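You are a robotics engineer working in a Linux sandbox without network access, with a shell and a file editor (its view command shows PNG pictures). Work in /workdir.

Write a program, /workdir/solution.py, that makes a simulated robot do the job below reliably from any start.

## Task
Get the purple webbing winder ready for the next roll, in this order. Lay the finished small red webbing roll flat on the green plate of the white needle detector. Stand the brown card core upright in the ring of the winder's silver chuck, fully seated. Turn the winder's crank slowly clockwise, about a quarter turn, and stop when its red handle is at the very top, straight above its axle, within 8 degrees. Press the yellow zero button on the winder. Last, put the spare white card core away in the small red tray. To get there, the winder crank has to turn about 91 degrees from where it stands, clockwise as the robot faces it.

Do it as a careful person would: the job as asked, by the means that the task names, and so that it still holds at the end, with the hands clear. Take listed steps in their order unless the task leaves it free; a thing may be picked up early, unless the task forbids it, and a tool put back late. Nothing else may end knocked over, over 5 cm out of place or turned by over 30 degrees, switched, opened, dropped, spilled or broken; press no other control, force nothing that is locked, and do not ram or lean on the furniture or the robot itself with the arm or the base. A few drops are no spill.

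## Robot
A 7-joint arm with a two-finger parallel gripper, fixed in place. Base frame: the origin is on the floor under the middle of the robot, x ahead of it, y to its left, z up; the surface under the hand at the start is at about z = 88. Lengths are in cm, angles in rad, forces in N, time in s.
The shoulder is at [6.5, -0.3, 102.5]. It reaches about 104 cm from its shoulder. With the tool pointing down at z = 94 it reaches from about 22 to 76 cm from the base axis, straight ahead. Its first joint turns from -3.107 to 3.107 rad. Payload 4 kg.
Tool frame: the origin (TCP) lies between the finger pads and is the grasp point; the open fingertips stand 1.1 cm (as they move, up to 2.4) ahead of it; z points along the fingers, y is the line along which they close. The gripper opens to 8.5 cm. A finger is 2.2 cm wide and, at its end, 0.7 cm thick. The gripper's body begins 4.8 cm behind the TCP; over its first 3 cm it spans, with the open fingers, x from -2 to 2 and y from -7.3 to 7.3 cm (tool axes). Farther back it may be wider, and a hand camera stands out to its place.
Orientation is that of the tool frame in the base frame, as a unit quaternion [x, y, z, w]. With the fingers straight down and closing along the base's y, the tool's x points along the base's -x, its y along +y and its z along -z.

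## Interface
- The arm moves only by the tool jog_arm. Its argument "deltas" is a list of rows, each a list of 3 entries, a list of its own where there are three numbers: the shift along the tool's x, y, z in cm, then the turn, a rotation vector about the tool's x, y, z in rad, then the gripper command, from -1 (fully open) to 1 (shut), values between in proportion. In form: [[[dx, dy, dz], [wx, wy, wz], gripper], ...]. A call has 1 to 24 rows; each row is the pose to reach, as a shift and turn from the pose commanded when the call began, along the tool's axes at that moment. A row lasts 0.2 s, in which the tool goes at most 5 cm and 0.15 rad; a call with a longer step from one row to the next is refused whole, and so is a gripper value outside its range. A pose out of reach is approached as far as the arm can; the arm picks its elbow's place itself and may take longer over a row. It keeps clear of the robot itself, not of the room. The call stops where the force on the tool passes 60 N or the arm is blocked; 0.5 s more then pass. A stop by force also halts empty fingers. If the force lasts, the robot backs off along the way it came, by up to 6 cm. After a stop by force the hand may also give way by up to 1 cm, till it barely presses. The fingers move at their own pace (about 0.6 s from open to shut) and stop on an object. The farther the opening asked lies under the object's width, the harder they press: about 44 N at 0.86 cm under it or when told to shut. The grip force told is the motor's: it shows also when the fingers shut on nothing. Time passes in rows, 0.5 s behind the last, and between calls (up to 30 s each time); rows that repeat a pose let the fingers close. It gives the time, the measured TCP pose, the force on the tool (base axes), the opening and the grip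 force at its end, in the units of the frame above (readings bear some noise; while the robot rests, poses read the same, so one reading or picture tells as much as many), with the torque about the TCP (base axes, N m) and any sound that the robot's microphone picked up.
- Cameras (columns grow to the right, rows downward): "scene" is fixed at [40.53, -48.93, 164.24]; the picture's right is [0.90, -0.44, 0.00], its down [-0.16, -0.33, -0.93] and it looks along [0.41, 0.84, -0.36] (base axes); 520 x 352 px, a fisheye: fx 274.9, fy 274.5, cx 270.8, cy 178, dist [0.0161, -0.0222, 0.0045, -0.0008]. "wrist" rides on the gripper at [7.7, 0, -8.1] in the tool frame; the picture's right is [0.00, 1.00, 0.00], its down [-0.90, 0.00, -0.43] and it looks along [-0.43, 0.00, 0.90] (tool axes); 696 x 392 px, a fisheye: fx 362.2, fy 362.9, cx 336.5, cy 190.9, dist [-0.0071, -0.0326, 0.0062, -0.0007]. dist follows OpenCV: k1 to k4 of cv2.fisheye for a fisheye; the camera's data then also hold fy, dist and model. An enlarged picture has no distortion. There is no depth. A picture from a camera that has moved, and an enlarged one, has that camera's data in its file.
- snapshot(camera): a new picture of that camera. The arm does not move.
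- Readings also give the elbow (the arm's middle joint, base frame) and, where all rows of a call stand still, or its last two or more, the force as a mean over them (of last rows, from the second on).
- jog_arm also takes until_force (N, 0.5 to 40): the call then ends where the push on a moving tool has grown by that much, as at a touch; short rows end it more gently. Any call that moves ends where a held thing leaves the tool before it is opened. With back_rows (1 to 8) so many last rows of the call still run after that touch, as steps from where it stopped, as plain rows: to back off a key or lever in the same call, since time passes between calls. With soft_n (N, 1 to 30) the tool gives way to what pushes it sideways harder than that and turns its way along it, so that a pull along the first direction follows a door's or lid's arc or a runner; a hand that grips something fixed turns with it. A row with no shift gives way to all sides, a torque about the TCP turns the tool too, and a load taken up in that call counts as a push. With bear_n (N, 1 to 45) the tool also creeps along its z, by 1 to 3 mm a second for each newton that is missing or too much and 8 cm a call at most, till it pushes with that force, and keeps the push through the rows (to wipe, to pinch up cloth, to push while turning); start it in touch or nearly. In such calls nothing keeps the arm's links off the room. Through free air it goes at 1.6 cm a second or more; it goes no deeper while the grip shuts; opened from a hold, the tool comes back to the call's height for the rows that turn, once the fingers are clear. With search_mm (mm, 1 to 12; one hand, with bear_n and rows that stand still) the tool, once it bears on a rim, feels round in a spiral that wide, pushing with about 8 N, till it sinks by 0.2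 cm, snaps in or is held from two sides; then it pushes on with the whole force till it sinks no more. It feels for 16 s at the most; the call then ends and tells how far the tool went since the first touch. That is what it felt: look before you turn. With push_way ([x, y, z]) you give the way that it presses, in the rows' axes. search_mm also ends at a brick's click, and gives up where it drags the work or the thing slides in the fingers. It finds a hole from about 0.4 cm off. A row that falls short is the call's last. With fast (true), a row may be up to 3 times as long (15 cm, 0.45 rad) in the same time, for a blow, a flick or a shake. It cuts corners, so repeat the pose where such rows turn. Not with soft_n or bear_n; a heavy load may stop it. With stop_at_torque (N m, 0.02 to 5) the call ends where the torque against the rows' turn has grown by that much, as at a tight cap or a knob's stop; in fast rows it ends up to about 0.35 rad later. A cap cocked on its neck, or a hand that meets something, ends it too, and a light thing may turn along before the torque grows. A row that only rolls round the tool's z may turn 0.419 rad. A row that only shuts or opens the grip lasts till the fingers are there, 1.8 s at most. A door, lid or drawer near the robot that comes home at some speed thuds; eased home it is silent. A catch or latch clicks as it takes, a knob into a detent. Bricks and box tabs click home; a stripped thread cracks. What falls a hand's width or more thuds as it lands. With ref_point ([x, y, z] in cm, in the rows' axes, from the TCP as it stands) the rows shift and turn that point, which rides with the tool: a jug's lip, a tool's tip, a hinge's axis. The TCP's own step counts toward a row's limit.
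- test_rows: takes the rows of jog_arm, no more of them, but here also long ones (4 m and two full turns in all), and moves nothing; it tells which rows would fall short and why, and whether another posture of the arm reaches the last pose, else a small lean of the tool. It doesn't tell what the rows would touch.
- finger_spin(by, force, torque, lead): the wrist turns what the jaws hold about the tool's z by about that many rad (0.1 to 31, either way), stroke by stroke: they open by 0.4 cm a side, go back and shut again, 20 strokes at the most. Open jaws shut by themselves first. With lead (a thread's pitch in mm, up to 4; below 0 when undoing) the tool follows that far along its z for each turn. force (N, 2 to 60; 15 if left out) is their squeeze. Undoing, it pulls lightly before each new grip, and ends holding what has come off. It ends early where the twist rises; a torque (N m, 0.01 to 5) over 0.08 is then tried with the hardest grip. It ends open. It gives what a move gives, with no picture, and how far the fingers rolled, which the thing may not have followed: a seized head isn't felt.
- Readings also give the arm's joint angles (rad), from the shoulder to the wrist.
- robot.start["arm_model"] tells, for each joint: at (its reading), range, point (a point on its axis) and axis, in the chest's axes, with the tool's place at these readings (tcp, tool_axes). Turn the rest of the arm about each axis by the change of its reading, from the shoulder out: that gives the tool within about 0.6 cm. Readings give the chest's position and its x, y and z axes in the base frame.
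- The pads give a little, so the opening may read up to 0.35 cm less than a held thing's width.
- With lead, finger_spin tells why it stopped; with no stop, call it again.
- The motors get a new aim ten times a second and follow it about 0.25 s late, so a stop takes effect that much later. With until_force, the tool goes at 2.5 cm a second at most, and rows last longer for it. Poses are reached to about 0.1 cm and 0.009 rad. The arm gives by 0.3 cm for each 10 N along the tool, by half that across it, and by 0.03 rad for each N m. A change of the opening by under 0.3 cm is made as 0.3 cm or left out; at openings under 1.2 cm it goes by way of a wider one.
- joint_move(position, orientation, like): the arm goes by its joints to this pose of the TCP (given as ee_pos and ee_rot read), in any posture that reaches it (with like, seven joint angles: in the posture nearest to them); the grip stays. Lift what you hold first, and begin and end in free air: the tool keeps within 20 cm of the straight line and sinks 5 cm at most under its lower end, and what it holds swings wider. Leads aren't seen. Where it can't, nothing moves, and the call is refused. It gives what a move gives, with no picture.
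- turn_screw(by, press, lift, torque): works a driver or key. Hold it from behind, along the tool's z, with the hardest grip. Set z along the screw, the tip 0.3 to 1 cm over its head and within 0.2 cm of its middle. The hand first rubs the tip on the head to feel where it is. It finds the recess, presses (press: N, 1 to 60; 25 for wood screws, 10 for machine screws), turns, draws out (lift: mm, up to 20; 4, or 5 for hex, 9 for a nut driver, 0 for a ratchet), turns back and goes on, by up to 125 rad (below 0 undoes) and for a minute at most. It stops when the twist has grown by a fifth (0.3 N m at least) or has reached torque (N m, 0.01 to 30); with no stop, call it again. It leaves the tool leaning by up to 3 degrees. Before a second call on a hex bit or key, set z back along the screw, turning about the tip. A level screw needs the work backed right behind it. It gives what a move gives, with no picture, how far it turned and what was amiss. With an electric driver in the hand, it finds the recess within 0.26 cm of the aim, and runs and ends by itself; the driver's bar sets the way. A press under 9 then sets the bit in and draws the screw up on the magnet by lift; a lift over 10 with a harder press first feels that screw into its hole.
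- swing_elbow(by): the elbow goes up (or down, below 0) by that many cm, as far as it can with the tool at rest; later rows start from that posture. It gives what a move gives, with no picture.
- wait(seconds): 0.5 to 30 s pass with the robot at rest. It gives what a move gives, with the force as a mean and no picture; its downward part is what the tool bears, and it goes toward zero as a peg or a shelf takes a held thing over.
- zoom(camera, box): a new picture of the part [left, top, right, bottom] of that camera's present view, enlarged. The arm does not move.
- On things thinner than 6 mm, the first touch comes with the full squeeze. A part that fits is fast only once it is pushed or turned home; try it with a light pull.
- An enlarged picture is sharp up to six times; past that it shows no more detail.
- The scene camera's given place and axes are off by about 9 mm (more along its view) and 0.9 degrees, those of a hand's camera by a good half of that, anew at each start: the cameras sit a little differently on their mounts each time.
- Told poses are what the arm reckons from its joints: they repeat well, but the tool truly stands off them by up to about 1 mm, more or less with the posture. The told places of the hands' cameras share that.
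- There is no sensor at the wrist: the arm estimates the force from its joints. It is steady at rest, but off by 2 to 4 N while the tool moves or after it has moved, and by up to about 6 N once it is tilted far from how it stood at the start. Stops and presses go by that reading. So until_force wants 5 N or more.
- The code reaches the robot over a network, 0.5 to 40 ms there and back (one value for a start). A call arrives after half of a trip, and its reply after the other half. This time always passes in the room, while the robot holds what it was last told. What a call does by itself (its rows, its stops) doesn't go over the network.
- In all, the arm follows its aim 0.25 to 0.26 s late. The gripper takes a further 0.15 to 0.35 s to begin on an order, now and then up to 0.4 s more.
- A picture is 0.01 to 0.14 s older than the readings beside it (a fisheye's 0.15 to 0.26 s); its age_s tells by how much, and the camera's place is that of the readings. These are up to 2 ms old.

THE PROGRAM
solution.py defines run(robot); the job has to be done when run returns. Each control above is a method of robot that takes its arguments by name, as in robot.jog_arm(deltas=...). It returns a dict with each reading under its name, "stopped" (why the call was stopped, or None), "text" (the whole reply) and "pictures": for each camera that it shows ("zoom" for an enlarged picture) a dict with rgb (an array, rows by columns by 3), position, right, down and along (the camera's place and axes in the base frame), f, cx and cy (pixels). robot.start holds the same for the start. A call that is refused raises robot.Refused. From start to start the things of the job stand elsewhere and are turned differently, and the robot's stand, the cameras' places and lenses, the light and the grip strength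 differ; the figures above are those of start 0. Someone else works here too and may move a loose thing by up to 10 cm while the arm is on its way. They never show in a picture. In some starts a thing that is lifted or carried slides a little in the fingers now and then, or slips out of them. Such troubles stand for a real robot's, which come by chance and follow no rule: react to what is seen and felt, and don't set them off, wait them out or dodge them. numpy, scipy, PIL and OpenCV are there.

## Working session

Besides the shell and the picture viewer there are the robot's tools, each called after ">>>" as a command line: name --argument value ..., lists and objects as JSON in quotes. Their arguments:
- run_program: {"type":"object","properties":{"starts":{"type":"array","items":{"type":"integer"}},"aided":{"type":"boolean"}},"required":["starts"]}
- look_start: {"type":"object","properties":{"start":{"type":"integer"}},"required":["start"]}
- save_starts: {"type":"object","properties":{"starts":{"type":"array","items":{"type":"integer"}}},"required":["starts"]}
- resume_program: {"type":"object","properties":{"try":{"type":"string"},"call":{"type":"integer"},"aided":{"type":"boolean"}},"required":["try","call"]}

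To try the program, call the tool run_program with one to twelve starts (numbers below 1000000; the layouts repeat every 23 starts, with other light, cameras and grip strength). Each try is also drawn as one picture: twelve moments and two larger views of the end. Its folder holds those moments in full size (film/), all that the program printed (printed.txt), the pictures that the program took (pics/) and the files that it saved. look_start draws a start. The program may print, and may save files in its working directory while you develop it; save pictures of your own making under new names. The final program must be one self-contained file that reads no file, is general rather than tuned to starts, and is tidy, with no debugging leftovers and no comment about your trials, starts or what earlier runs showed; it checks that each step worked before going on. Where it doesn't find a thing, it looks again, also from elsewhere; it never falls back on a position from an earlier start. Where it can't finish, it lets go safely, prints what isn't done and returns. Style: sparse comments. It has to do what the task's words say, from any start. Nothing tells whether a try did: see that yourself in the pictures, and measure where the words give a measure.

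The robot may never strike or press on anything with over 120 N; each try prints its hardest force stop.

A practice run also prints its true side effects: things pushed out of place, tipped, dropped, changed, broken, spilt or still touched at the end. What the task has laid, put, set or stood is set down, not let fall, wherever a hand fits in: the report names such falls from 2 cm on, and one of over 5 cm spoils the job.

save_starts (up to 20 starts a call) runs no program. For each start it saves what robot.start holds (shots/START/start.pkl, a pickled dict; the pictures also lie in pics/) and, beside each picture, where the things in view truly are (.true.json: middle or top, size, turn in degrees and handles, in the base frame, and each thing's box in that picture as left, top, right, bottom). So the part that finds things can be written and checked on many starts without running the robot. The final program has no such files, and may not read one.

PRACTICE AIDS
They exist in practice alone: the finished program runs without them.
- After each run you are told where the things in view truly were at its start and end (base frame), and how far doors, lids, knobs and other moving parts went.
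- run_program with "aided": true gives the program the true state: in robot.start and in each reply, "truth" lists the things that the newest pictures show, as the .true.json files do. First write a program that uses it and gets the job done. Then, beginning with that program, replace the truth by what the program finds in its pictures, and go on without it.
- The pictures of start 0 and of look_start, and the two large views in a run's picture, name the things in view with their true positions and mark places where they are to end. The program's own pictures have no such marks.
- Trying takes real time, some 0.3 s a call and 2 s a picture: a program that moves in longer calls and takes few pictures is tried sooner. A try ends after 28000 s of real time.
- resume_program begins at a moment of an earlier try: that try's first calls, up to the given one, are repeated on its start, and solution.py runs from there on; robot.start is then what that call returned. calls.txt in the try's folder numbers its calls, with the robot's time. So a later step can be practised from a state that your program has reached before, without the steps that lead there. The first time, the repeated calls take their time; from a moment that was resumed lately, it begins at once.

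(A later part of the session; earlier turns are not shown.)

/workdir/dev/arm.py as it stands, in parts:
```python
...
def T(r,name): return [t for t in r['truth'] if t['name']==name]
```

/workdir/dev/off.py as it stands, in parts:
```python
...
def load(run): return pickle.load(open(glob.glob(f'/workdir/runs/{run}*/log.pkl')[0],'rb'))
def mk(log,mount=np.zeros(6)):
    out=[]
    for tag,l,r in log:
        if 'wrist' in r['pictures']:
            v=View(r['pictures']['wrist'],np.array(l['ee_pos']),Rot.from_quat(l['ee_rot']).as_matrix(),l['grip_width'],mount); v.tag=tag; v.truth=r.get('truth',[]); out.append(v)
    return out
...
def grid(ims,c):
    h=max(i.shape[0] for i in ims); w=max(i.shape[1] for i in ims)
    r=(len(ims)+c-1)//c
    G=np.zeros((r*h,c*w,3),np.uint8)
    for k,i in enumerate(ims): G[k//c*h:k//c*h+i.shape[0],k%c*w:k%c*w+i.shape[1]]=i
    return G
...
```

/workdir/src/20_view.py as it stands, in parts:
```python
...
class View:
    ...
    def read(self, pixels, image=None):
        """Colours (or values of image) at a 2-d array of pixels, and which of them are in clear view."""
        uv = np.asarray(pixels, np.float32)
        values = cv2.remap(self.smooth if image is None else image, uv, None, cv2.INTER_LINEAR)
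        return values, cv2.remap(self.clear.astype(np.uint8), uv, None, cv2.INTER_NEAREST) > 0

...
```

```bash
cd /workdir && cat src/20_view.py
```

```text
def grow(mask, radius):
    """Dilate a mask by so many pixels, or erode it if the radius is negative."""
    disc = cv2.getStructuringElement(cv2.MORPH_ELLIPSE, (2 * abs(radius) + 1,) * 2)
    return (cv2.dilate if radius > 0 else cv2.erode)(mask.astype(np.uint8), disc) > 0


def colour_mask(rgb, name):
    hsv = cv2.cvtColor(cv2.GaussianBlur(rgb, (0, 0), 0.7).astype(np.float32) / 255, cv2.COLOR_RGB2HSV)
    hue, sat, val = np.moveaxis(hsv, -1, 0)
    centre, width, least_sat, least_val = {"red": (0, 13, 0.45, 0.1), "yellow": (47, 11, 0.55, 0.4),
                                           "green": (158, 30, 0.3, 0.15), "purple": (260, 50, 0.1, 0.12),
                                           "brown": (28, 13, 0.27, 0.05)}[name]
    return (abs(wrap(hue - centre)) < width) & (sat > least_sat) & (val > least_val)


def blobs(mask, least):
    """The mask's connected parts of at least so many pixels, largest first."""
    _, labels, stats, _ = cv2.connectedComponentsWithStats(mask.astype(np.uint8))
    areas = stats[1:, cv2.CC_STAT_AREA]
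    return [labels == i + 1 for i in np.argsort(-areas) if areas[i] >= least]


class View:
    """A picture of the hand camera; mount corrects the camera's told place (shift, turn; tool axes)."""

    def __init__(self, picture, tool_pos, tool_axes, opening, mount):
        self.picture, self.tool_pos, self.tool_axes, self.opening = picture, tool_pos, tool_axes, opening
        self.rgb = np.ascontiguousarray(picture["rgb"], np.uint8)
        self.smooth = cv2.GaussianBlur(self.rgb.astype(np.float32), (0, 0), 0.7)
        self.focal = np.array([picture["f"], picture.get("fy", picture["f"])], float)
        self.middle = np.array([picture["cx"], picture["cy"]], float)
        self.angles = np.linspace(0, 1.35, 700)
        if picture.get("model") == "fisheye":
            self.radii = self.angles * np.polyval([*picture["dist"][::-1], 1], self.angles ** 2)
        else:
            self.radii = np.tan(self.angles)
        self.remount(mount)

    def placed(self, mount):
        told = np.array([self.picture[k] for k in ("right", "down", "along")], float).T
        return (np.array(self.picture["position"], float) + self.tool_axes @ mount[:3],
                Rot.from_rotvec(self.tool_axes @ mount[3:]).as_matrix() @ told)

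    def remount(self, mount):
        self.pos, self.axes = self.placed(mount)
        self.clear = ~grow(grow(self.rgb.max(-1) < 6, -4), 8)
        self.clear[:2] = self.clear[-2:] = self.clear[:, :2] = self.clear[:, -2:] = False
        for points, radius in finger_parts(self.opening):
            self.hide(self.tool_pos + points @ self.tool_axes.T, radius + (0.2 if mount.any() else 0.9))

    def hide(self, points, margin):
        self.clear &= ~self.cover(points, margin)

    def cover(self, points, margin=0.0):
        """The pixels that the convex body with these corners takes up."""
        hull = cv2.convexHull(np.round(self.project(points)).astype(np.int32))
        mask = cv2.fillConvexPoly(np.zeros(self.rgb.shape[:2], np.uint8), hull, 1)
        if margin:
            cv2.polylines(mask, [hull], True, 1, int(2 * margin / self.pixel_size(points.mean(0))) + 1)
        return mask > 0

    def pixel_size(self, point):
        return np.linalg.norm(point - self.pos) / self.focal[0]

    def project(self, points):
        v = (np.asarray(points, float) - self.pos) @ self.axes
        r = np.maximum(np.hypot(v[..., 0], v[..., 1]), 1e-9)
        bent = np.interp(np.arctan2(r, v[..., 2]), self.angles, self.radii)
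        return self.middle + self.focal * v[..., :2] * (bent / r)[..., None]

    def on_level(self, pixels, z, mount=None):
        """Where the pixels' rays meet the height z."""
        pos, axes = (self.pos, self.axes) if mount is None else self.placed(mount)
        m = (np.asarray(pixels, float) - self.middle) / self.focal
        r = np.maximum(np.linalg.norm(m, axis=-1), 1e-9)
        t = np.interp(r, self.radii, self.angles)
        rays = np.concatenate([m * (np.sin(t) / r)[..., None], np.cos(t)[..., None]], -1) @ axes.T
        return pos + rays * ((z - pos[2]) / np.minimum(rays[..., 2], -1e-3))[..., None]

    def read(self, pixels, image=None):
        """Colours (or values of image) at a 2-d array of pixels, and which of them are in clear view."""
        uv = np.asarray(pixels, np.float32)
        values = cv2.remap(self.smooth if image is None else image, uv, None, cv2.INTER_LINEAR)
        return values, cv2.remap(self.clear.astype(np.uint8), uv, None, cv2.INTER_NEAREST) > 0

    def flatten(self, grid, image=None):
        return self.read(self.project(grid), image)

    def sees(self, points):
        return self.flatten(np.atleast_2d(points)[None])[1][0]

    def locate(self, mask, z):
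        return self.on_level(np.argwhere(mask)[:, ::-1], z).mean(0)


def level_grid(centre, half, step):
    offsets = np.arange(-half, half + step / 2, step)
    x, y = np.meshgrid(offsets, offsets, indexing="ij")
    return np.asarray(centre, float) + np.stack([x, y, np.zeros_like(x)], -1)


def grain_matches(a, b, grid):
    """Pixels of two views that show the same spots of the bench's grain."""
    patch, search = 14, 22
    flats = []
    for view in (a, b):
        rgb, seen = view.flatten(grid)
        grey = np.log(rgb.mean(-1) + 10)
        wood = grow(grow(colour_mask(rgb.astype(np.uint8), "brown"), 8), -8)
        flats.append((cv2.GaussianBlur(grey, (0, 0), 1) - cv2.GaussianBlur(grey, (0, 0), 8), seen & wood))
    usable = grow(flats[0][1] & flats[1][1], -patch)
    edge = patch + search + 1
    usable[:edge] = usable[-edge:] = usable[:, :edge] = usable[:, -edge:] = False
    spots = cv2.goodFeaturesToTrack(flats[0][0], 150, 0.01, 10, mask=usable.astype(np.uint8), blockSize=15)
    here, there = [], []
    for j, i in np.zeros((0, 2), int) if spots is None else spots[:, 0].astype(int):
        likeness = cv2.matchTemplate(flats[1][0][i - edge:i + edge + 1, j - edge:j + edge + 1],
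                                     flats[0][0][i - patch:i + patch + 1, j - patch:j + patch + 1],
                                     cv2.TM_CCOEFF_NORMED)
        u, v = np.unravel_index(likeness.argmax(), likeness.shape)
        if likeness[u, v] > 0.75 and 0 < min(u, v) and max(u, v) < len(likeness) - 1:
            shift = [k - search - 1 + (c[0] - c[2]) / min(2 * (c[0] + c[2] - 2 * c[1]), -1e-9)
                     for k, c in ((u, likeness[u - 1:u + 2, v]), (v, likeness[u, v - 1:v + 2]))]
            here.append(grid[i, j])
            there.append(grid[i, j] + np.array([*shift, 0]) * (grid[1, 0, 0] - grid[0, 0, 0]))
    return a.project(np.reshape(here, (-1, 3))), b.project(np.reshape(there, (-1, 3)))


def calibrate(views, centre):
    """The camera's mount error and the bench's height that make all views agree on the grain."""
    x, agreeing = np.r_[np.zeros(6), BENCH_GUESS], 0
    for scale in (0.4, 0.1):
        grid = level_grid(at_height(centre, x[6]), 42, 0.16)
        pairs = [(a, b, *grain_matches(a, b, grid)) for i, a in enumerate(views) for b in views[:i]]

        def gaps(x):
            return np.vstack([a.on_level(p, x[6], x[:6]) - b.on_level(q, x[6], x[:6])
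                              for a, b, p, q in pairs])[:, :2]

        x = least_squares(lambda x: np.r_[gaps(x).ravel(), 0.1 * x[:3], 5 * x[3:6], x[6] - BENCH_GUESS],
                          x, loss="cauchy", f_scale=scale, x_scale=[1, 1, 1, 0.02, 0.02, 0.02, 1]).x
        agreeing = int((np.linalg.norm(gaps(x), axis=1) < 0.25).sum())
        for view in views:
            view.remount(x[:6])
    return x[:6], x[6], agreeing


def hull_distance(corners, points):
    """Signed distance of 2-d points from the convex hull of the corners."""
    hull = corners[cv2.convexHull(corners.astype(np.float32), returnPoints=False).ravel()]
    edges = np.roll(hull, -1, 0) - hull
    normals = edges[:, ::-1] * [1, -1] / np.maximum(np.linalg.norm(edges, axis=1, keepdims=True), 1e-9)
    return (points @ normals.T - (hull * normals).sum(1)).max(1)


def fit_outline(shown, body, guesses):
    """Fit the convex body(x) to coloured patches, given as (view, mask) pairs.

    Returns x and the share of the body's visible outline that runs along a patch's border.
    """
    borders = []
    for view, mask in shown:
        contours = cv2.findContours(mask.astype(np.uint8), cv2.RETR_EXTERNAL, cv2.CHAIN_APPROX_NONE)[0]
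        pixels = np.vstack([c[:, 0] for c in contours] + [np.zeros((0, 2), int)])
        pixels = pixels[grow(view.clear, -1)[pixels[:, 1], pixels[:, 0]]]
        if len(pixels) >= 12:
            borders.append((view, pixels))
    if not borders:
        return np.array(guesses[0], float), 0.0

    def flat(view, points):
        v = (points - view.pos) @ view.axes
        return view.focal[0] * v[:, :2] / np.maximum(v[:, 2:], 0.1)

    straight = [flat(view, view.on_level(pixels, view.pos[2] - 10)) for view, pixels in borders]

    def misses(x, every=1):
        return np.concatenate([hull_distance(flat(view, body(x)), points[::every]) + 0.5
                               for (view, _), points in zip(borders, straight)])

    fits = []
    for x in guesses:
        for scale in (6, 1.5):
            fit = least_squares(misses, x, args=(3,), loss="cauchy", f_scale=scale, x_scale="jac", max_nfev=25)
            x = fit.x
        fits.append((fit.cost, x))
    x = min(fits, key=lambda fit: fit[0])[1]
    met = []
    for (view, _), points in zip(borders, straight):
        corners = body(x)
        ring = corners[cv2.convexHull(flat(view, corners).astype(np.float32), returnPoints=False).ravel()]
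        outline = np.vstack([np.linspace(a, b, int(np.linalg.norm(b - a) / 0.3) + 1, endpoint=False)
                             for a, b in zip(ring, np.roll(ring, -1, 0))])
        outline = flat(view, outline[view.sees(outline)])
        gaps = np.linalg.norm(outline[:, None] - points, axis=-1).min(1)
        met += list(gaps < max(2.5, 0.25 / view.pixel_size(corners.mean(0))))
    return x, float(np.mean(met)) if len(met) > 10 else 0.0


def fit_rims(view, rims, x, reaches):
    """Fit rims(x), a list of (centre, radius, axis, sign), to the picture's edges.

    A sign of 1 asks for a rim that is darker inside, 0 for any change of colour.
    Returns x and, for each rim, the shares of it that are in view and that lie on an edge.
    """
    x = np.array(x, float)
    for reach in reaches:
        steps = np.linspace(-reach, reach, 33)
        found = []
        for centre, radius, axis, sign in rims(x):
            pixels = view.project(np.stack([circle(centre, radius + s, axis, 72) for s in steps], 1))
            rgb, seen = view.read(pixels)
            slope = np.gradient(np.log(rgb + 25), axis=1)
            slope = slope.mean(-1) if sign else np.linalg.norm(slope, axis=-1) / np.sqrt(3)
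            slope = cv2.GaussianBlur(slope, (5, 3), 0) * (1 - 0.4 * (steps / reach) ** 2)
            best, rows = slope.argmax(1), np.arange(72)
            stride = np.linalg.norm(pixels[:, 17] - pixels[:, 16], axis=1)
            keep = seen.all(1) & (best > 0) & (best < 32) & (slope[rows, best] > 0.012 * stride)
            normal = (pixels[:, 17] - pixels[:, 16]) / np.maximum(stride, 1e-9)[:, None]
            found.append((keep, pixels[rows, best], normal, seen.all(1).mean()))

        def misses(x):
            return [((view.project(circle(*rim[:3], 72)) - edge) * normal).sum(1)[keep] * view.pixel_size(rim[0])
                    for rim, (keep, edge, normal, _) in zip(rims(x), found)]

        if sum(keep.sum() for keep, *_ in found) < 15:
            return x, np.zeros((len(found), 2))
        x = least_squares(lambda x: np.concatenate(misses(x)), x, loss="cauchy", f_scale=reach / 6).x
    near = max(0.08, 0.8 * view.pixel_size(rims(x)[0][0]))
    return x, np.array([[f[3], (abs(m) < near).sum() / 72] for f, m in zip(found, misses(x))])


def ring_scores(image, seen, step, inside, outside):
    """For each place of a level map: by how much nearly all of a ring outdoes what lies just inside it."""
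    pad = int(outside / step) + 2
    padded, known = np.pad(image, pad), np.pad(seen, pad)

    def shifted(layer, radius):
        offsets = np.round(heading(np.arange(0, 360, 18))[:, :2] * radius / step).astype(int) + pad
        return np.stack([layer[i:i + len(image), j:j + len(image[0])] for i, j in offsets])

    valid = shifted(known, inside) & shifted(known, outside)
    rise = np.sort(np.where(valid, shifted(padded, outside) - shifted(padded, inside), 9), 0)
    count = valid.sum(0)
    return np.where(count >= 11, np.take_along_axis(rise, count[None] // 4, 0)[0], -9).astype(np.float32)


def peaks(scores, least, most):
    tops = np.argwhere((scores >= cv2.dilate(scores, np.ones((15, 15)))) & (scores > least))
    return sorted(map(tuple, tops), key=lambda p: -scores[p])[:most]
```

```bash
cd /workdir && cat dev/arm.py dev/off.py t2.py dev/e3.py dev/e6.py showlog.py mont.py
```

```text
import numpy as np, cv2, pickle
from scipy.spatial.transform import Rotation as Rot
UP = np.array([0.0, 0.0, 1.0])
def turn(axis, degrees):
    return Rot.from_euler(axis, degrees, degrees=True).as_matrix()
def hand(yaw, tilt):
    return turn("z", yaw) @ turn("y", -tilt) @ np.diag([1.0, -1.0, -1.0])
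def wrap(d): return (d+180)%360-180

class Arm:
    def __init__(self, robot):
        self.robot, self.now, self.opening = robot, robot.start, 8.5
        model = robot.start["arm_model"]
        joints = np.array(model["point"])
        self.shoulder = np.array(robot.start["chest position"]) + [*joints[0, :2], joints[1, 2]]
        self.links = np.linalg.norm(np.diff([*joints[[1, 3, 5]], model["tcp"]], axis=0), axis=1)
        self.log=[]
    @property
    def pos(self): return np.array(self.now["ee_pos"], float)
    @property
    def axes(self): return Rot.from_quat(self.now["ee_rot"]).as_matrix()
    def bearing(self, p): return np.degrees(np.arctan2(p[1]-self.shoulder[1], p[0]-self.shoulder[0]))
    def posture(self, pos, axes):
        a, b, c = self.links
        d = pos - c * axes[:, 2] - self.shoulder
        far = np.linalg.norm(d)
        if not 26 < far < a + b - 0.8: return None
        q1 = np.arctan2(d[1], d[0])
        q4 = np.pi - np.arccos((a*a + b*b - far*far) / (2*a*b))
        q2 = np.arccos(d[2]/far) - np.arccos((a*a + far*far - b*b) / (2*a*far))
        wrist = Rot.from_euler("ZY", [q1, q2+q4]).as_matrix().T @ axes @ turn("z", 180)
        q5, q6, q7 = Rot.from_matrix(wrist).as_euler("ZYZ") * [-1, 1, -1]
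        if not (0.25 < q6 < 1.99 and abs(q7) < 2.85 and abs(q5) < 2.0): return None
        return [q1, q2, 0.0, q4, q5, q6, q7]
    def show(s, tag):
        l = s.now
        extra=[x for x in l['text'].split('\n') if x.split(':')[0] not in ('time_s','ee_pos','ee_rot','wrist_force','torque','grip_width','gripper_force','joint angles','elbow','chest position','chest axes',"joints allow a turn about the tool's z of")]
        print(tag, 't', l['time_s'], l['ee_pos'], 'F', l['wrist_force'], 'T', l['torque'], 'w', l['grip_width'], l['gripper_force'], 'q', np.round(l['joint angles'],1).tolist(), extra or '')
    def follow(self, poses, **options):
        for i in range(0, len(poses), 24):
            pos, axes = self.pos, self.axes
            grip = float(np.clip(1 - self.opening/4.25, -1, 1))
            rows = [[(axes.T @ (p - pos)).tolist(), Rot.from_matrix(axes.T @ r).as_rotvec().tolist(), grip] for p, r in poses[i:i+24]]
            self.now = self.robot.jog_arm(deltas=rows, **options)
            if self.now["stopped"]:
                self.show('STOP'); return False
        return True
    def angles(self):
        r = self.axes
        yaw = np.degrees(np.arctan2(r[0,1], -r[1,1]))
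        b = self.bearing(self.pos)
        return b + wrap(yaw-b), np.degrees(np.arctan2(r[2,0], -r[2,2]))
    def line(self, pos, yaw=None, tilt=None, step=3.5):
        p0 = self.pos; y0, t0 = self.angles(); pos=np.array(pos,float)
        yaw = y0 if yaw is None else self.bearing(pos)+wrap(yaw-self.bearing(pos))
        tilt = t0 if tilt is None else tilt
        n = int(max(np.linalg.norm(pos-p0)/step, np.hypot(yaw-y0, tilt-t0)/7))+1
        return [(p0+(pos-p0)*s, hand(y0+(yaw-y0)*s, t0+(tilt-t0)*s)) for s in np.arange(1,n+1)/n]
    def move(self, pos, yaw=None, tilt=None, step=3.5, **o):
        L=self.line(pos,yaw,tilt,step)
        bad=[i for i,(p,r) in enumerate(L) if self.posture(p,r) is None]
        if bad: print('unreachable rows',bad,len(L),np.round(pos,1),yaw,tilt)
        return self.follow(L, **o)
    def swing(self, pos, axes):
        self.now = self.robot.joint_move(position=list(map(float,pos)), orientation=Rot.from_matrix(axes).as_quat().tolist(), like=list(map(float,self.posture(np.array(pos,float), axes))))
    def grip(self, opening):
        self.opening = opening
        self.follow([(self.pos, self.axes)]*2)
        return self.now["grip_width"]
    def snap(s, tag='', cam='wrist'):
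        r = s.robot.snapshot(camera=cam); s.log.append((tag, s.now, r)); return r
    def zoom(s, box, tag='', cam='wrist'):
        r = s.robot.zoom(camera=cam, box=box); s.log.append((tag, s.now, r)); return r
    def save(s): pickle.dump(s.log, open('log.pkl','wb'))
    def aim(self, target, dist, yaw, tilt):
        r = hand(yaw, tilt)
        return np.array(target,float) - r@(np.array([7.7,0,-8.1]) + dist*np.array([-0.43,0,0.903]))
def T(r,name): return [t for t in r['truth'] if t['name']==name]
import sys,glob,pickle,os
src=''.join(open(f).read() for f in sorted(glob.glob('/workdir/src/*.py')))
exec(compile(src,'sol','exec'))
def load(run): return pickle.load(open(glob.glob(f'/workdir/runs/{run}*/log.pkl')[0],'rb'))
def mk(log,mount=np.zeros(6)):
    out=[]
    for tag,l,r in log:
        if 'wrist' in r['pictures']:
            v=View(r['pictures']['wrist'],np.array(l['ee_pos']),Rot.from_quat(l['ee_rot']).as_matrix(),l['grip_width'],mount); v.tag=tag; v.truth=r.get('truth',[]); out.append(v)
    return out
def tr(vs,name):
    d={}
    for v in vs:
        for t in v.truth:
            if t['name']==name: d[tuple(t.get('centre',t.get('top')))]=t
    return list(d.values())
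def grid(ims,c):
    h=max(i.shape[0] for i in ims); w=max(i.shape[1] for i in ims)
    r=(len(ims)+c-1)//c
    G=np.zeros((r*h,c*w,3),np.uint8)
    for k,i in enumerate(ims): G[k//c*h:k//c*h+i.shape[0],k%c*w:k%c*w+i.shape[1]]=i
    return G
np.set_printoptions(precision=2,suppress=True,linewidth=170)
exec(open('dev/off.py').read())
import time
for run in('006','009_start9','009_start20','009_start18'):
    V=mk(load(run)); S=V[:4]; c=np.array(tr(S,'small webbing roll')[0]['centre'])
    t=time.time(); m,z,n=calibrate(S,c+[-12,0,0]); print(run,m[:3],np.degrees(m[3:]),round(z,2),n,round(time.time()-t,1))
    for v in V: v.remount(m)
    sh=[(v,max(blobs(colour_mask(v.rgb,'red'),200),key=lambda b:(b&v.cover(cylinder(c,5.4,2.5))).sum())) for v in S]
    x,s=fit_outline(sh,lambda x:cylinder(x[:3],x[3],2.5),[[*c,5.4]]); print('  roll',x-[*c,0],s)
    for v in S:
        o=[]
        for t in tr(S,'card core'):
            p=np.array(t['centre'])+[0,0,2.8]
            x,q=fit_rims(v,lambda x:[(at_height(x,p[2]),x[2],UP,1)],[*p[:2],1.9],(.6,.3)); o.append((x-[*p[:2],0],q[0]))
        x,q=fit_rims(v,lambda x:[(at_height(x,103.1),x[2],UP,1)],[*c[:2],1.9],(.6,.3)); o.append((x-[*c[:2],0],q[0]))
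        print('  ',*[f'{a}{b}' for a,b in o])
    if run=='006':
        ims=[]
        for i in (0,6,11,14):
            im=V[i].rgb[:,:,::-1].copy(); e=V[i].clear^grow(V[i].clear,-1); im[e]=(0,255,0); ims.append(im[130:])
        cv2.imwrite('v/a.png',grid(ims,2))
        for i in (4,5,9): 
            p=np.array([23.2,46.8,93.5]) if i<9 else np.array([50.7,27,104.9])
            print('  core',fit_rims(V[i],lambda x:[(at_height(x,p[2]),x[2],UP,1),(at_height(x,p[2]),x[3],UP,0)],[*p[:2],1.9,2.6],(.3,.2)))
        print('  chuck',fit_rims(V[9],lambda x:[(at_height(x,99.4),x[2],UP,0),(at_height(x,100.6),x[3],UP,0),(at_height(x,100.6),x[4],UP,0)],[50.8,27,6,3.75,3],(.4,.2)))
        print('  button',fit_outline([(V[i],colour_mask(V[i].rgb,'yellow')&V[i].cover(cylinder(np.array([65.8,27,104.6]),2,1))) for i in (1,9,14,17)],lambda x:cylinder(x[:3],x[3],x[4]),[[65.8,27,104.6,1.1,.5]]))
        sh=[(v,colour_mask(v.rgb,'red')&v.cover(cylinder(np.array([38,33,97.4]),2,9,np.array([1.,0,0])))) for v in S]
        print('  handle',fit_outline(sh,lambda x:cylinder(x[:3],x[3],x[4],np.array([1.,0,0])),[[38,33,97.4,1.3,7]]))
def run(robot):
    a = Arm(robot)
    try: job(a,robot)
    finally: a.save()
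def job(a,robot):
    c = np.array(T(robot.start,'small webbing roll')[0]['centre']); c[2]=0
    pl = np.array(T(robot.start,'needle detector plate')[0]['top'])
    cores=[np.array(t['centre']) for t in T(robot.start,'card core')]
    a.swing([38,10,134],hand(0,25)); a.show('jm'); a.snap('survey')
    for tgt,d,yaw,tilt in ((c+[-12,5,90],40,100,20),(c+[-10,10,90],38,20,50),(c+[-12,5,90],40,-50,15)):
        a.move(a.aim(tgt,d,yaw,tilt),yaw,tilt); a.show('cal'); a.snap('cal')
    sc = robot.start['pictures']['scene']
    P = np.array([38.,-5,124])
    for yaw in (0,90):
        a.move(P,yaw,0); a.show('sil')
        d=P+[0,0,7]-sc['position']; v=np.array([d@sc['right'],d@sc['down'],d@sc['along']]); th=np.arctan2(np.hypot(*v[:2]),v[2]); uv=np.array([sc['cx'],sc['cy']])+sc['f']*th*v[:2]/np.hypot(*v[:2])
        a.zoom([int(uv[0]-70),int(min(uv[1],282)-70),int(uv[0]+70),int(min(uv[1],282)+70)],'sil',cam='scene')
    a.opening=6
    g=c+[-3.5,0,0]
    a.move(g+[0,0,110],90,0); a.move(g+[0,0,103.2],step=1.5); a.grip(2.5); a.show('grip')
    a.move(g+[0,0,106],step=1.5)
    t=pl+[-4-3.5,6,0]; t[2]=0
    a.move(t+[0,0,105]); a.move(t+[0,0,98]); a.move(t+[0,0,96],step=0.3,until_force=5); a.grip(6); a.move(t+[0,0,106]); a.show('roll')
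    a.opening=7.2
    b=cores[0]; az=a.bearing(b)
    a.move([*b[:2],112],az,25); a.snap('core')
    a.move([*b[:2],92.2],step=2); a.snap('at core')
    for w in (5.0,4.7,4.3,0):
        a.grip(w); a.show('grip core')
    a.move([*b[:2],109],step=2); a.snap('held')
    az=a.bearing(c)
    a.move(c+[0,0,109],az,25); a.snap('held'); a.move(c+[0,0,106],step=1); a.snap('over ring'); a.show('over')
    a.move(c+[0,0,102.5],step=0.3,until_force=6); a.grip(7.2); a.move(c+[0,0,113]); a.snap('seated')
    # crank
    piv=c+[-12.8,0,97.5]
    def pose(ang,back=0):
        r=turn('x',ang-45)@hand(0,15)
        return piv+turn('x',ang)@[0,6,0]-r[:,2]*(back+0.3), r
    a.opening=4.5
    p,r=pose(-1.1,8); a.move(p+[0,0,8],0,15)
    r0=a.axes; p0=a.pos; w=Rot.from_matrix(r0.T@r).as_rotvec()
    a.follow([(p0+(p-p0)*s,r0@Rot.from_rotvec(w*s).as_matrix()) for s in np.linspace(.1,1,10)]); a.show('pre crank'); a.snap('pre crank')
    a.follow([pose(-1.1,k) for k in np.linspace(7,0,6)]); a.grip(1.6); a.show('crank grip'); a.snap('crank grip')
    A=np.linspace(-1.1,90,49)[1:]
    for i in range(4):
        a.follow([pose(x) for x in A[i*12:i*12+12]]); a.show('crank')
    r=a.snap('cranked'); print(T(r,'winder crank'))
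    a.grip(4.5); a.follow([pose(90,k) for k in np.linspace(1,9,6)]); r=a.snap('crank free'); print(T(r,'winder crank'))
    r0=a.axes; p0=a.pos; r=hand(20,35); p=c+[-3,0,115]; w=Rot.from_matrix(r0.T@r).as_rotvec()
    a.opening=0
    a.follow([(p0+(p-p0)*s,r0@Rot.from_rotvec(w*s).as_matrix()) for s in np.linspace(.1,1,10)]); a.snap('top')
    bt=c+[15,0,104.9]; az=a.bearing(bt); r=hand(az,35); tip=r@[-1.0,0,2.4]
    a.move(bt-tip+[0,0,5],az,35); a.snap('button'); a.show('button')
    a.move(bt-tip+[0,0,0.5]);
    for k in range(7):
        a.move(a.pos-[0,0,0.2]); a.show('press')
    r=a.snap('pressed'); print(T(r,'webbing winder zero button'))
    a.move(bt-tip+[0,0,5]); a.opening=8.5; a.move(c+[0,0,115],0,45); a.snap('after')
def run(robot):
    a = Arm(robot)
    a.show=lambda t:None
    try: job(a,robot)
    finally: a.save()
def job(a,robot):
    c = np.array(T(robot.start,'small webbing roll')[0]['centre']); c[2]=0
    if a.pos[2]<120: a.move(a.pos+[0,0,8])
    a.swing([40,10,134],hand(0,28)); a.snap('survey')
    t=c+[-12,8,88]; b=a.bearing(t)
    for d,yaw,tilt in ((42,b+70,18),(40,b-10,50),(42,b-80,18)):
        p=a.aim(t,d,yaw,tilt)
        while a.posture(p,hand(yaw,tilt)) is None: p=p-(p-a.shoulder)*[.03,.03,0]
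        a.move(p,yaw,tilt); a.snap('cal')
import sys,glob,pickle,cv2
from mont import grid
def load(run):
    return pickle.load(open(glob.glob(f'runs/{run}*/log.pkl')[0],'rb'))
if __name__=='__main__':
    L=load(sys.argv[1]); w=[];z=[]
    for i,(tag,l,r) in enumerate(L):
        for c,p in r['pictures'].items():
            im=p['rgb'][:,:,::-1].copy(); cv2.putText(im,f'{i} {tag}',(5,20),0,0.6,(0,255,255),2)
            (z if c=='zoom' else w).append(im)
    if w: cv2.imwrite('v/a.png',grid(w,3))
    if z: cv2.imwrite('v/b.png',grid(z,3))
import pickle,cv2,numpy as np,sys
def grid(ims,c):
    h=max(i.shape[0] for i in ims); w=max(i.shape[1] for i in ims)
    r=(len(ims)+c-1)//c
    G=np.zeros((r*h,c*w,3),np.uint8)
    for k,i in enumerate(ims): G[k//c*h:k//c*h+i.shape[0],k%c*w:k%c*w+i.shape[1]]=i
    return G
if __name__=='__main__':
  for cam in('wrist','scene'):
    ims=[]
    for s in range(23):
        im=pickle.load(open(f'shots/{s}/start.pkl','rb'))['pictures'][cam]['rgb'][:,:,::-1].copy()
        cv2.putText(im,str(s),(5,20),0,0.7,(0,255,255),2); ims.append(im)
    cv2.imwrite(f'v/{cam}A.png',grid(ims[:12],3)); cv2.imwrite(f'v/{cam}B.png',grid(ims[12:],3))
```

```bash
cd /workdir && python3 showlog.py 009_start9 && python3 t2.py; nproc; cat shots/0/pics/*wrist*.true.json | head -c 3500
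```

```text
006 [-0.5  -0.54  0.28] [-0.35 -0.27 -0.29] 87.86 281 3.8
  roll [-0.12 -0.03 -0.07  5.43] 0.9962335216572504
   [ 0.09 -0.12  1.79][0.85 0.85] [-0.09 -0.13  1.81][1. 1.] [-0.09 -0.12  1.88][1. 1.]
   [ 0.17 -0.1   1.86][1. 1.] [-0.1  -0.19  1.87][1. 1.] [-0.11 -0.04  1.9 ][0.5 0.5]
   [0.  0.  1.9][0. 0.] [-0.15 -0.04  1.85][0.89 0.89] [-0.23  0.01  1.89][1.   0.99]
   [ 0.16 -0.18  1.83][1. 1.] [-0.13 -0.1   1.88][1.   0.99] [-0.14  0.    1.92][1.  0.9]
  core (array([23.22, 46.77,  1.89,  2.55]), array([[1.  , 1.  ],
       [1.  , 0.85]]))
  core (array([23.26, 46.76,  1.92,  2.51]), array([[1.  , 1.  ],
       [0.75, 0.64]]))
  core (array([50.95, 26.83,  1.96,  2.56]), array([[1.  , 0.58],
       [1.  , 0.56]]))
  chuck (array([50.76, 27.01,  5.86,  3.8 ,  3.11]), array([[1.  , 1.  ],
       [1.  , 0.58],
       [1.  , 0.78]]))
  button (array([ 65.53,  26.94, 104.45,   1.14,   0.38]), 1.0)
  handle (array([37.19, 32.96, 97.3 ,  1.28,  7.78]), 1.0)
009_start9 [-0.01  0.61 -0.62] [ 0.49 -0.72  1.26] 88.82 95 3.7
  roll [-0.15 -0.8   0.45  5.68] 0.4780701754385965
   [-0.12  0.58  1.85][1. 1.] [-0.05  0.21  1.38][1.   0.76] [0.32 0.4  1.89][1. 1.]
   [-0.24 -0.    1.96][1.   0.85] [-0.17  0.64  1.93][0.61 0.61] [ 0.58 -0.23  2.01][0.58 0.58]
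   [-0.14 -0.36  1.96][1. 1.] [0.37 0.23 1.94][1. 1.] [ 0.64 -0.49  1.56][1.   0.53]
   [-0.59  0.13  1.93][1.   0.89] [-0.05  0.37  1.62][1.   0.57] [-0.19 -0.63  2.01][0.61 0.26]
009_start20 [-0.    0.09  0.98] [-0.07 -0.98  0.21] 88.08 189 3.3
  roll [-0.13 -0.07  0.08  5.37] 0.8983050847457628
   [0.06 0.21 1.85][1. 1.] [0.19 0.25 1.86][1. 1.] [ 0.02 -0.01  1.86][1.   0.97]
   [-0.17  0.21  1.9 ][1. 1.] [-0.11  0.06  1.87][1. 1.] [-0.27  0.29  1.94][1. 1.]
   [0.11 0.12 1.92][1.   0.97] [0.28 0.24 1.91][1.   0.99] [-0.03 -0.02  1.89][1. 1.]
   [0.01 0.07 1.9 ][1. 1.] [0.21 0.19 1.9 ][1. 1.] [-0.11 -0.09  1.92][0.69 0.38]
009_start18 [-0.43 -0.02  0.24] [ 0.23 -0.24 -0.3 ] 87.58 259 3.7
  roll [-0.18  0.17 -0.51  5.44] 0.9698189134808853
   [-0.28 -0.24  1.84][1. 1.] [-0.21 -0.08  1.84][1. 1.] [-0.39  0.07  1.87][1. 1.]
   [-0.33  0.16  1.91][0.92 0.92] [-0.3   0.19  1.9 ][1. 1.] [-0.47  0.37  1.9 ][1. 1.]
   [-0.37 -0.32  1.88][1. 1.] [-0.32 -0.14  1.88][1. 1.] [-1.95  0.05  1.66][1.   0.38]
   [0.  0.  1.9][0. 0.] [-0.08  0.02  1.87][1. 1.] [-0.31  0.32  1.89][0.86 0.6 ]
2
{"time_s": 0.0, "things": [{"name": "small webbing roll", "centre": [55.8, 27.0, 101.8], "size": [10.9, 10.9, 2.5], "yaw": 179.0, "tilt": 0, "foot_top_z": [100.6, 103.1], "box": [278, 307, 360, 367]}, {"name": "needle detector plate", "top": [71.8, -18.0, 94.3], "size": [38.0, 26.0], "yaw": -90.0}, {"name": "card core", "centre": [39.4, 30.4, 90.7], "size": [5.2, 5.2, 5.5], "yaw": 159.0, "tilt": 0, "foot_top_z": [88.0, 93.5], "box": [325, 180, 364, 228]}, {"name": "winder crank", "centre": [44.1, 31.0, 97.4], "handles": [[42.2, 33.0, 97.4]], "moves": "turns", "axis": [1.0, 0.0, 0.0], "pivot": [47.7, 27.0, 97.5], "now": 88.9, "shut_open": [0.0, 360.0], "box": [306, 215, 375, 286]}, {"name": "webbing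 winder zero button", "centre": [70.8, 27.0, 104.5], "handles": [[70.8, 27.0, 104.9]], "moves": "slides", "axis": [0.0, 0.0, -1.0], "now": -0.0, "shut_open": [0.0, 0.4], "box": [312, 401, 327, 410]}, {"name": "card core", "centre": [38.0, 44.0, 90.7], "size": [5.2, 5.2, 5.5], "yaw": -85.0, "tilt": 0, "foot_top_z": [88.0, 93.5], "box": [416, 172, 459, 221]}, {"name": "red tray", "centre": [37.9, -23.1, 90.7], "size": [15.0, 10.0, 5.5], "yaw": -12.0, "tilt": 0, "foot_top_z": [88.0, 93.5], "box": [23, 138, 83, 238]}, {"name": "winder chuck", "centre": [55.8, 27.0, 99.5], "moves": "turns", "axis": [0.0, 0.0, 1.0], "pivot": [55.8, 27.0, 99.2], "now": 88.9, "shut_open": [0.0, 360.0], "box": [279, 297, 360, 342]}]}
```

View /workdir/start0/pics/000_scene.png

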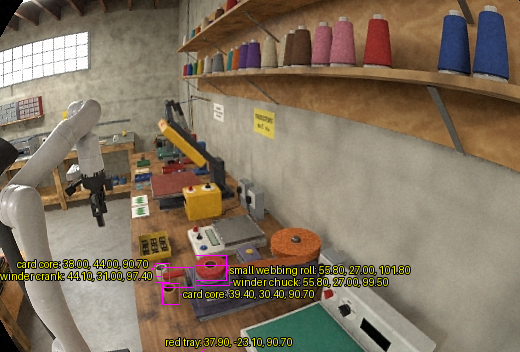

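View /workdir/v/a.png

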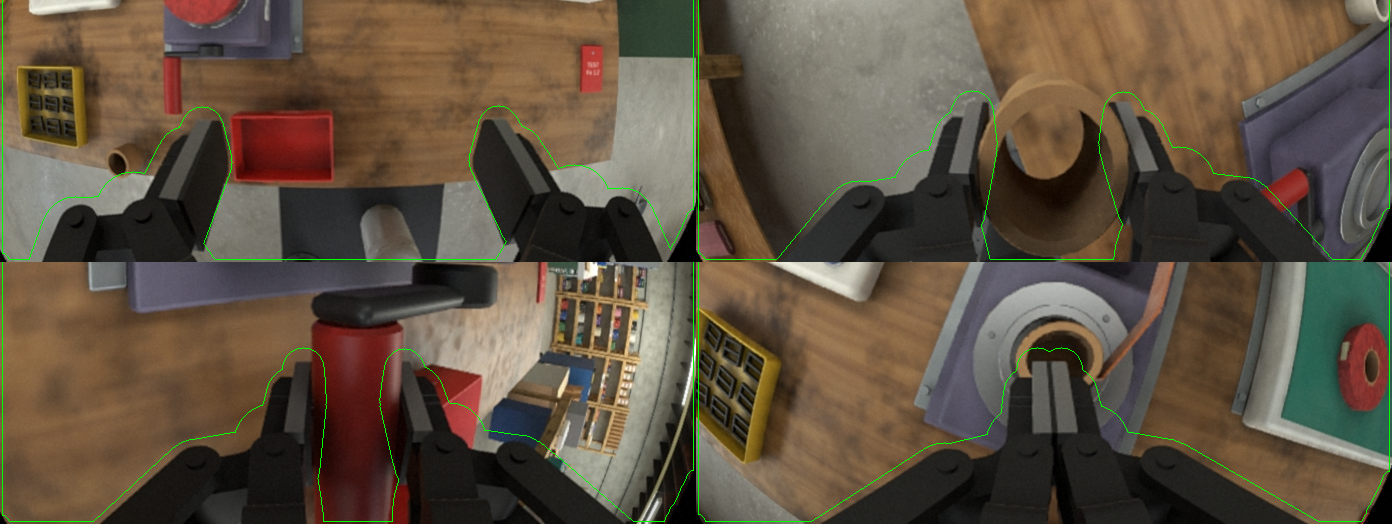

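```bash
cd /workdir && python3 - <<'E'
exec(open('dev/off.py').read())
ims=[]
for run in('009_start9','009_start18'):
    V=mk(load(run))
    ims+=[v.rgb[:,:,::-1] for v in V[:4]]
cv2.imwrite('v/b.png',grid(ims[:4],2)); cv2.imwrite('v/c.png',grid(ims[4:],2))
E
```

```text
(no output)
```

View /workdir/v/b.png

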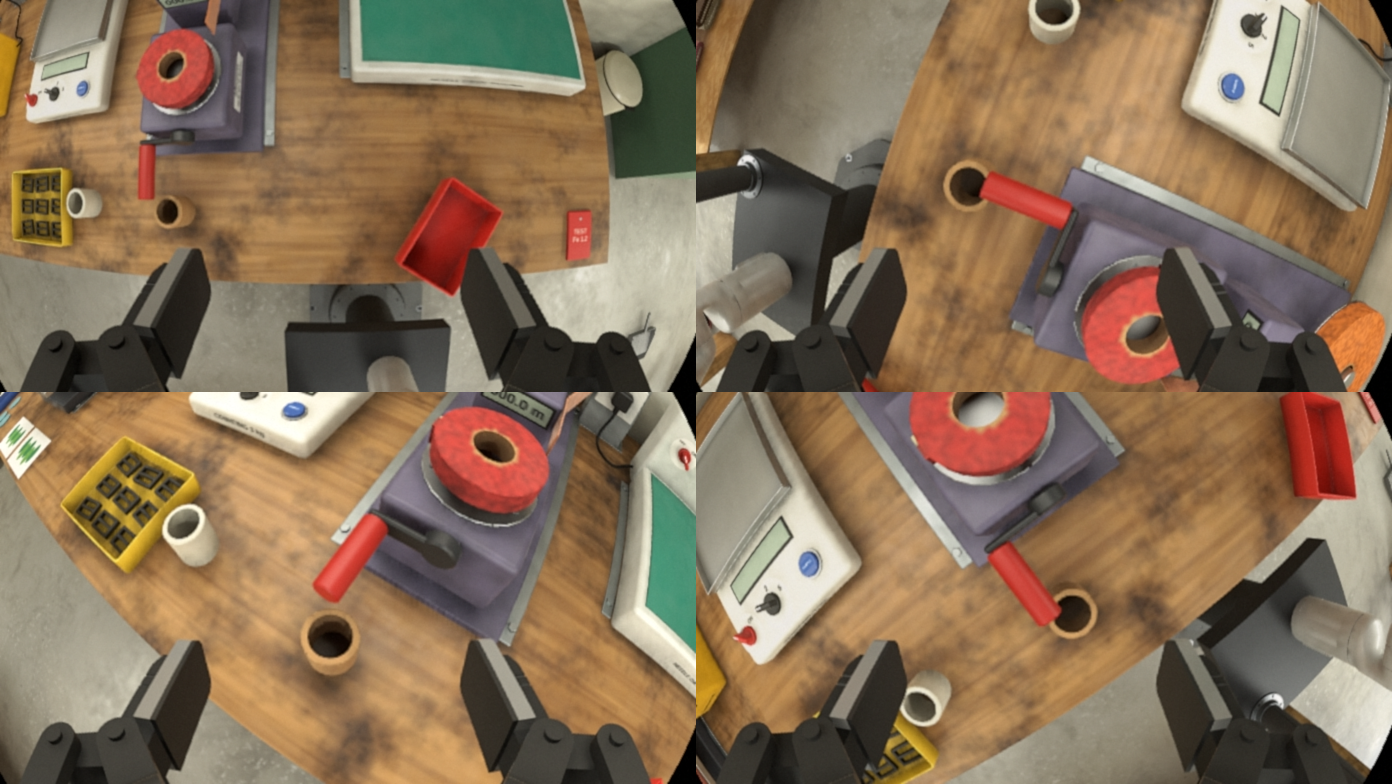

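```bash
cd /workdir && python3 - <<'E'
exec(open('dev/off.py').read())
for run in('006','009_start9','009_start20','009_start18'):
    L=load(run)
    for tag,l,r in L[:4]:
        p=r['pictures']['wrist']; R=Rot.from_quat(l['ee_rot']).as_matrix()
        print(run,tag,{k:v for k,v in p.items() if k in('age_s','f','fy','cx','cy')},R.T@(np.array(p['position'])-l['ee_pos']),np.round(R.T@p['along'],4).tolist(),np.round(R.T@p['right'],4).tolist(),l['time_s'],r.get('time_s'))
print(L[1][2]['text']); print(L[1][2].keys()); print(L[1][1]['text'])
E
```

```text
006 survey {'f': 362.2, 'cx': 336.5, 'cy': 190.9, 'fy': 362.9, 'age_s': 0.18} [ 7.62 -0.06 -8.13] [-0.4303, 0.0015, 0.9027] [-0.001, 1.0, -0.0021] 9.8 None
006 cal {'f': 362.2, 'cx': 336.5, 'cy': 190.9, 'fy': 362.9, 'age_s': 0.167} [ 7.73 -0.01 -8.07] [-0.4311, -0.0015, 0.9023] [-0.0009, 1.0, 0.0011] 13.7 None
006 cal {'f': 362.2, 'cx': 336.5, 'cy': 190.9, 'fy': 362.9, 'age_s': 0.195} [ 7.64 -0.03 -8.16] [-0.4301, -0.0001, 0.9028] [0.0009, 1.0, 0.0006] 19.6 None
006 cal {'f': 362.2, 'cx': 336.5, 'cy': 190.9, 'fy': 362.9, 'age_s': 0.167} [ 7.61  0.01 -8.13] [-0.4303, 0.0009, 0.9026] [0.0012, 1.0001, -0.0004] 22.6 None
009_start9 survey {'f': 362.2, 'cx': 336.5, 'cy': 190.9, 'fy': 362.9, 'age_s': 0.245} [ 7.54 -0.04 -8.13] [-0.4316, 0.0021, 0.9021] [-0.0002, 1.0, -0.0024] 8.2 None
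009_start9 cal {'f': 362.2, 'cx': 336.5, 'cy': 190.9, 'fy': 362.9, 'age_s': 0.24} [ 7.77 -0.07 -8.06] [-0.4315, -0.0015, 0.902] [-0.0013, 1.0, 0.0009] 12.2 None
009_start9 cal {'f': 362.2, 'cx': 336.5, 'cy': 190.9, 'fy': 362.9, 'age_s': 0.253} [ 7.59 -0.1  -8.16] [-0.4311, 0.0009, 0.9023] [-0.0007, 1.0, -0.0014] 15.5 None
009_start9 cal {'f': 362.2, 'cx': 336.5, 'cy': 190.9, 'fy': 362.9, 'age_s': 0.243} [ 7.56  0.03 -8.14] [-0.4294, 0.001, 0.9031] [0.0007, 1.0, -0.0008] 21.2 None
009_start20 survey {'f': 362.2, 'cx': 336.5, 'cy': 190.9, 'fy': 362.9, 'age_s': 0.198} [ 7.56 -0.05 -8.13] [-0.4306, 0.0018, 0.9025] [0.0028, 1.0, -0.0005] 8.0 None
009_start20 cal {'f': 362.2, 'cx': 336.5, 'cy': 190.9, 'fy': 362.9, 'age_s': 0.203} [ 7.73 -0.13 -8.05] [-0.4309, 0.0013, 0.9024] [0.0015, 1.0, -0.0006] 11.9 None
009_start20 cal {'f': 362.2, 'cx': 336.5, 'cy': 190.9, 'fy': 362.9, 'age_s': 0.21} [ 7.58 -0.11 -8.19] [-0.431, 0.0, 0.9024] [0.0006, 1.0001, 0.0001] 15.1 None
009_start20 cal {'f': 362.2, 'cx': 336.5, 'cy': 190.9, 'fy': 362.9, 'age_s': 0.199} [ 7.55  0.09 -8.11] [-0.4312, 0.0005, 0.9022] [0.0012, 1.0, -0.0] 20.7 None
009_start18 survey {'f': 362.2, 'cx': 336.5, 'cy': 190.9, 'fy': 362.9, 'age_s': 0.186} [ 7.55 -0.01 -8.14] [-0.4316, -0.0007, 0.9021] [0.0006, 1.0, 0.0011] 10.5 None
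009_start18 cal {'f': 362.2, 'cx': 336.5, 'cy': 190.9, 'fy': 362.9, 'age_s': 0.19} [ 7.62 -0.08 -8.12] [-0.4275, -0.0013, 0.904] [-0.0012, 1.0001, 0.0008] 14.3 None
009_start18 cal {'f': 362.2, 'cx': 336.5, 'cy': 190.9, 'fy': 362.9, 'age_s': 0.194} [ 7.61 -0.08 -8.18] [-0.4304, -0.0017, 0.9026] [-0.0023, 1.0, 0.0007] 17.5 None
009_start18 cal {'f': 362.2, 'cx': 336.5, 'cy': 190.9, 'fy': 362.9, 'age_s': 0.19} [ 7.61  0.09 -8.12] [-0.4326, 0.0005, 0.9016] [0.0002, 1.0, -0.0006] 23.1 None
taken
dict_keys(['stopped', 'text', 'taken', 'truth', 'pictures'])
time_s: 14.3
ee_pos: [48.61, 35.66, 119.6]
ee_rot: [0.573, 0.805, 0.091, -0.127]
wrist_force: [0.4, -0.9, -0.5]
torque: [0.49, 0.03, -0.01]
grip_width: 8.51
gripper_force: 0.0
joint angles: [0.496, 0.604, -0.089, 0.581, -0.269, 1.873, 1.248]
elbow: [27.3, 10.92, 137.09]
joints allow a turn about the tool's z of: [4.538, -1.92]
chest position: [0.01, -0.0, 102.48]
chest axes: [[1.0, 0.0, 0.0], [0.0, 1.0, 0.0], [0.0, 0.0, 1.0]]
```

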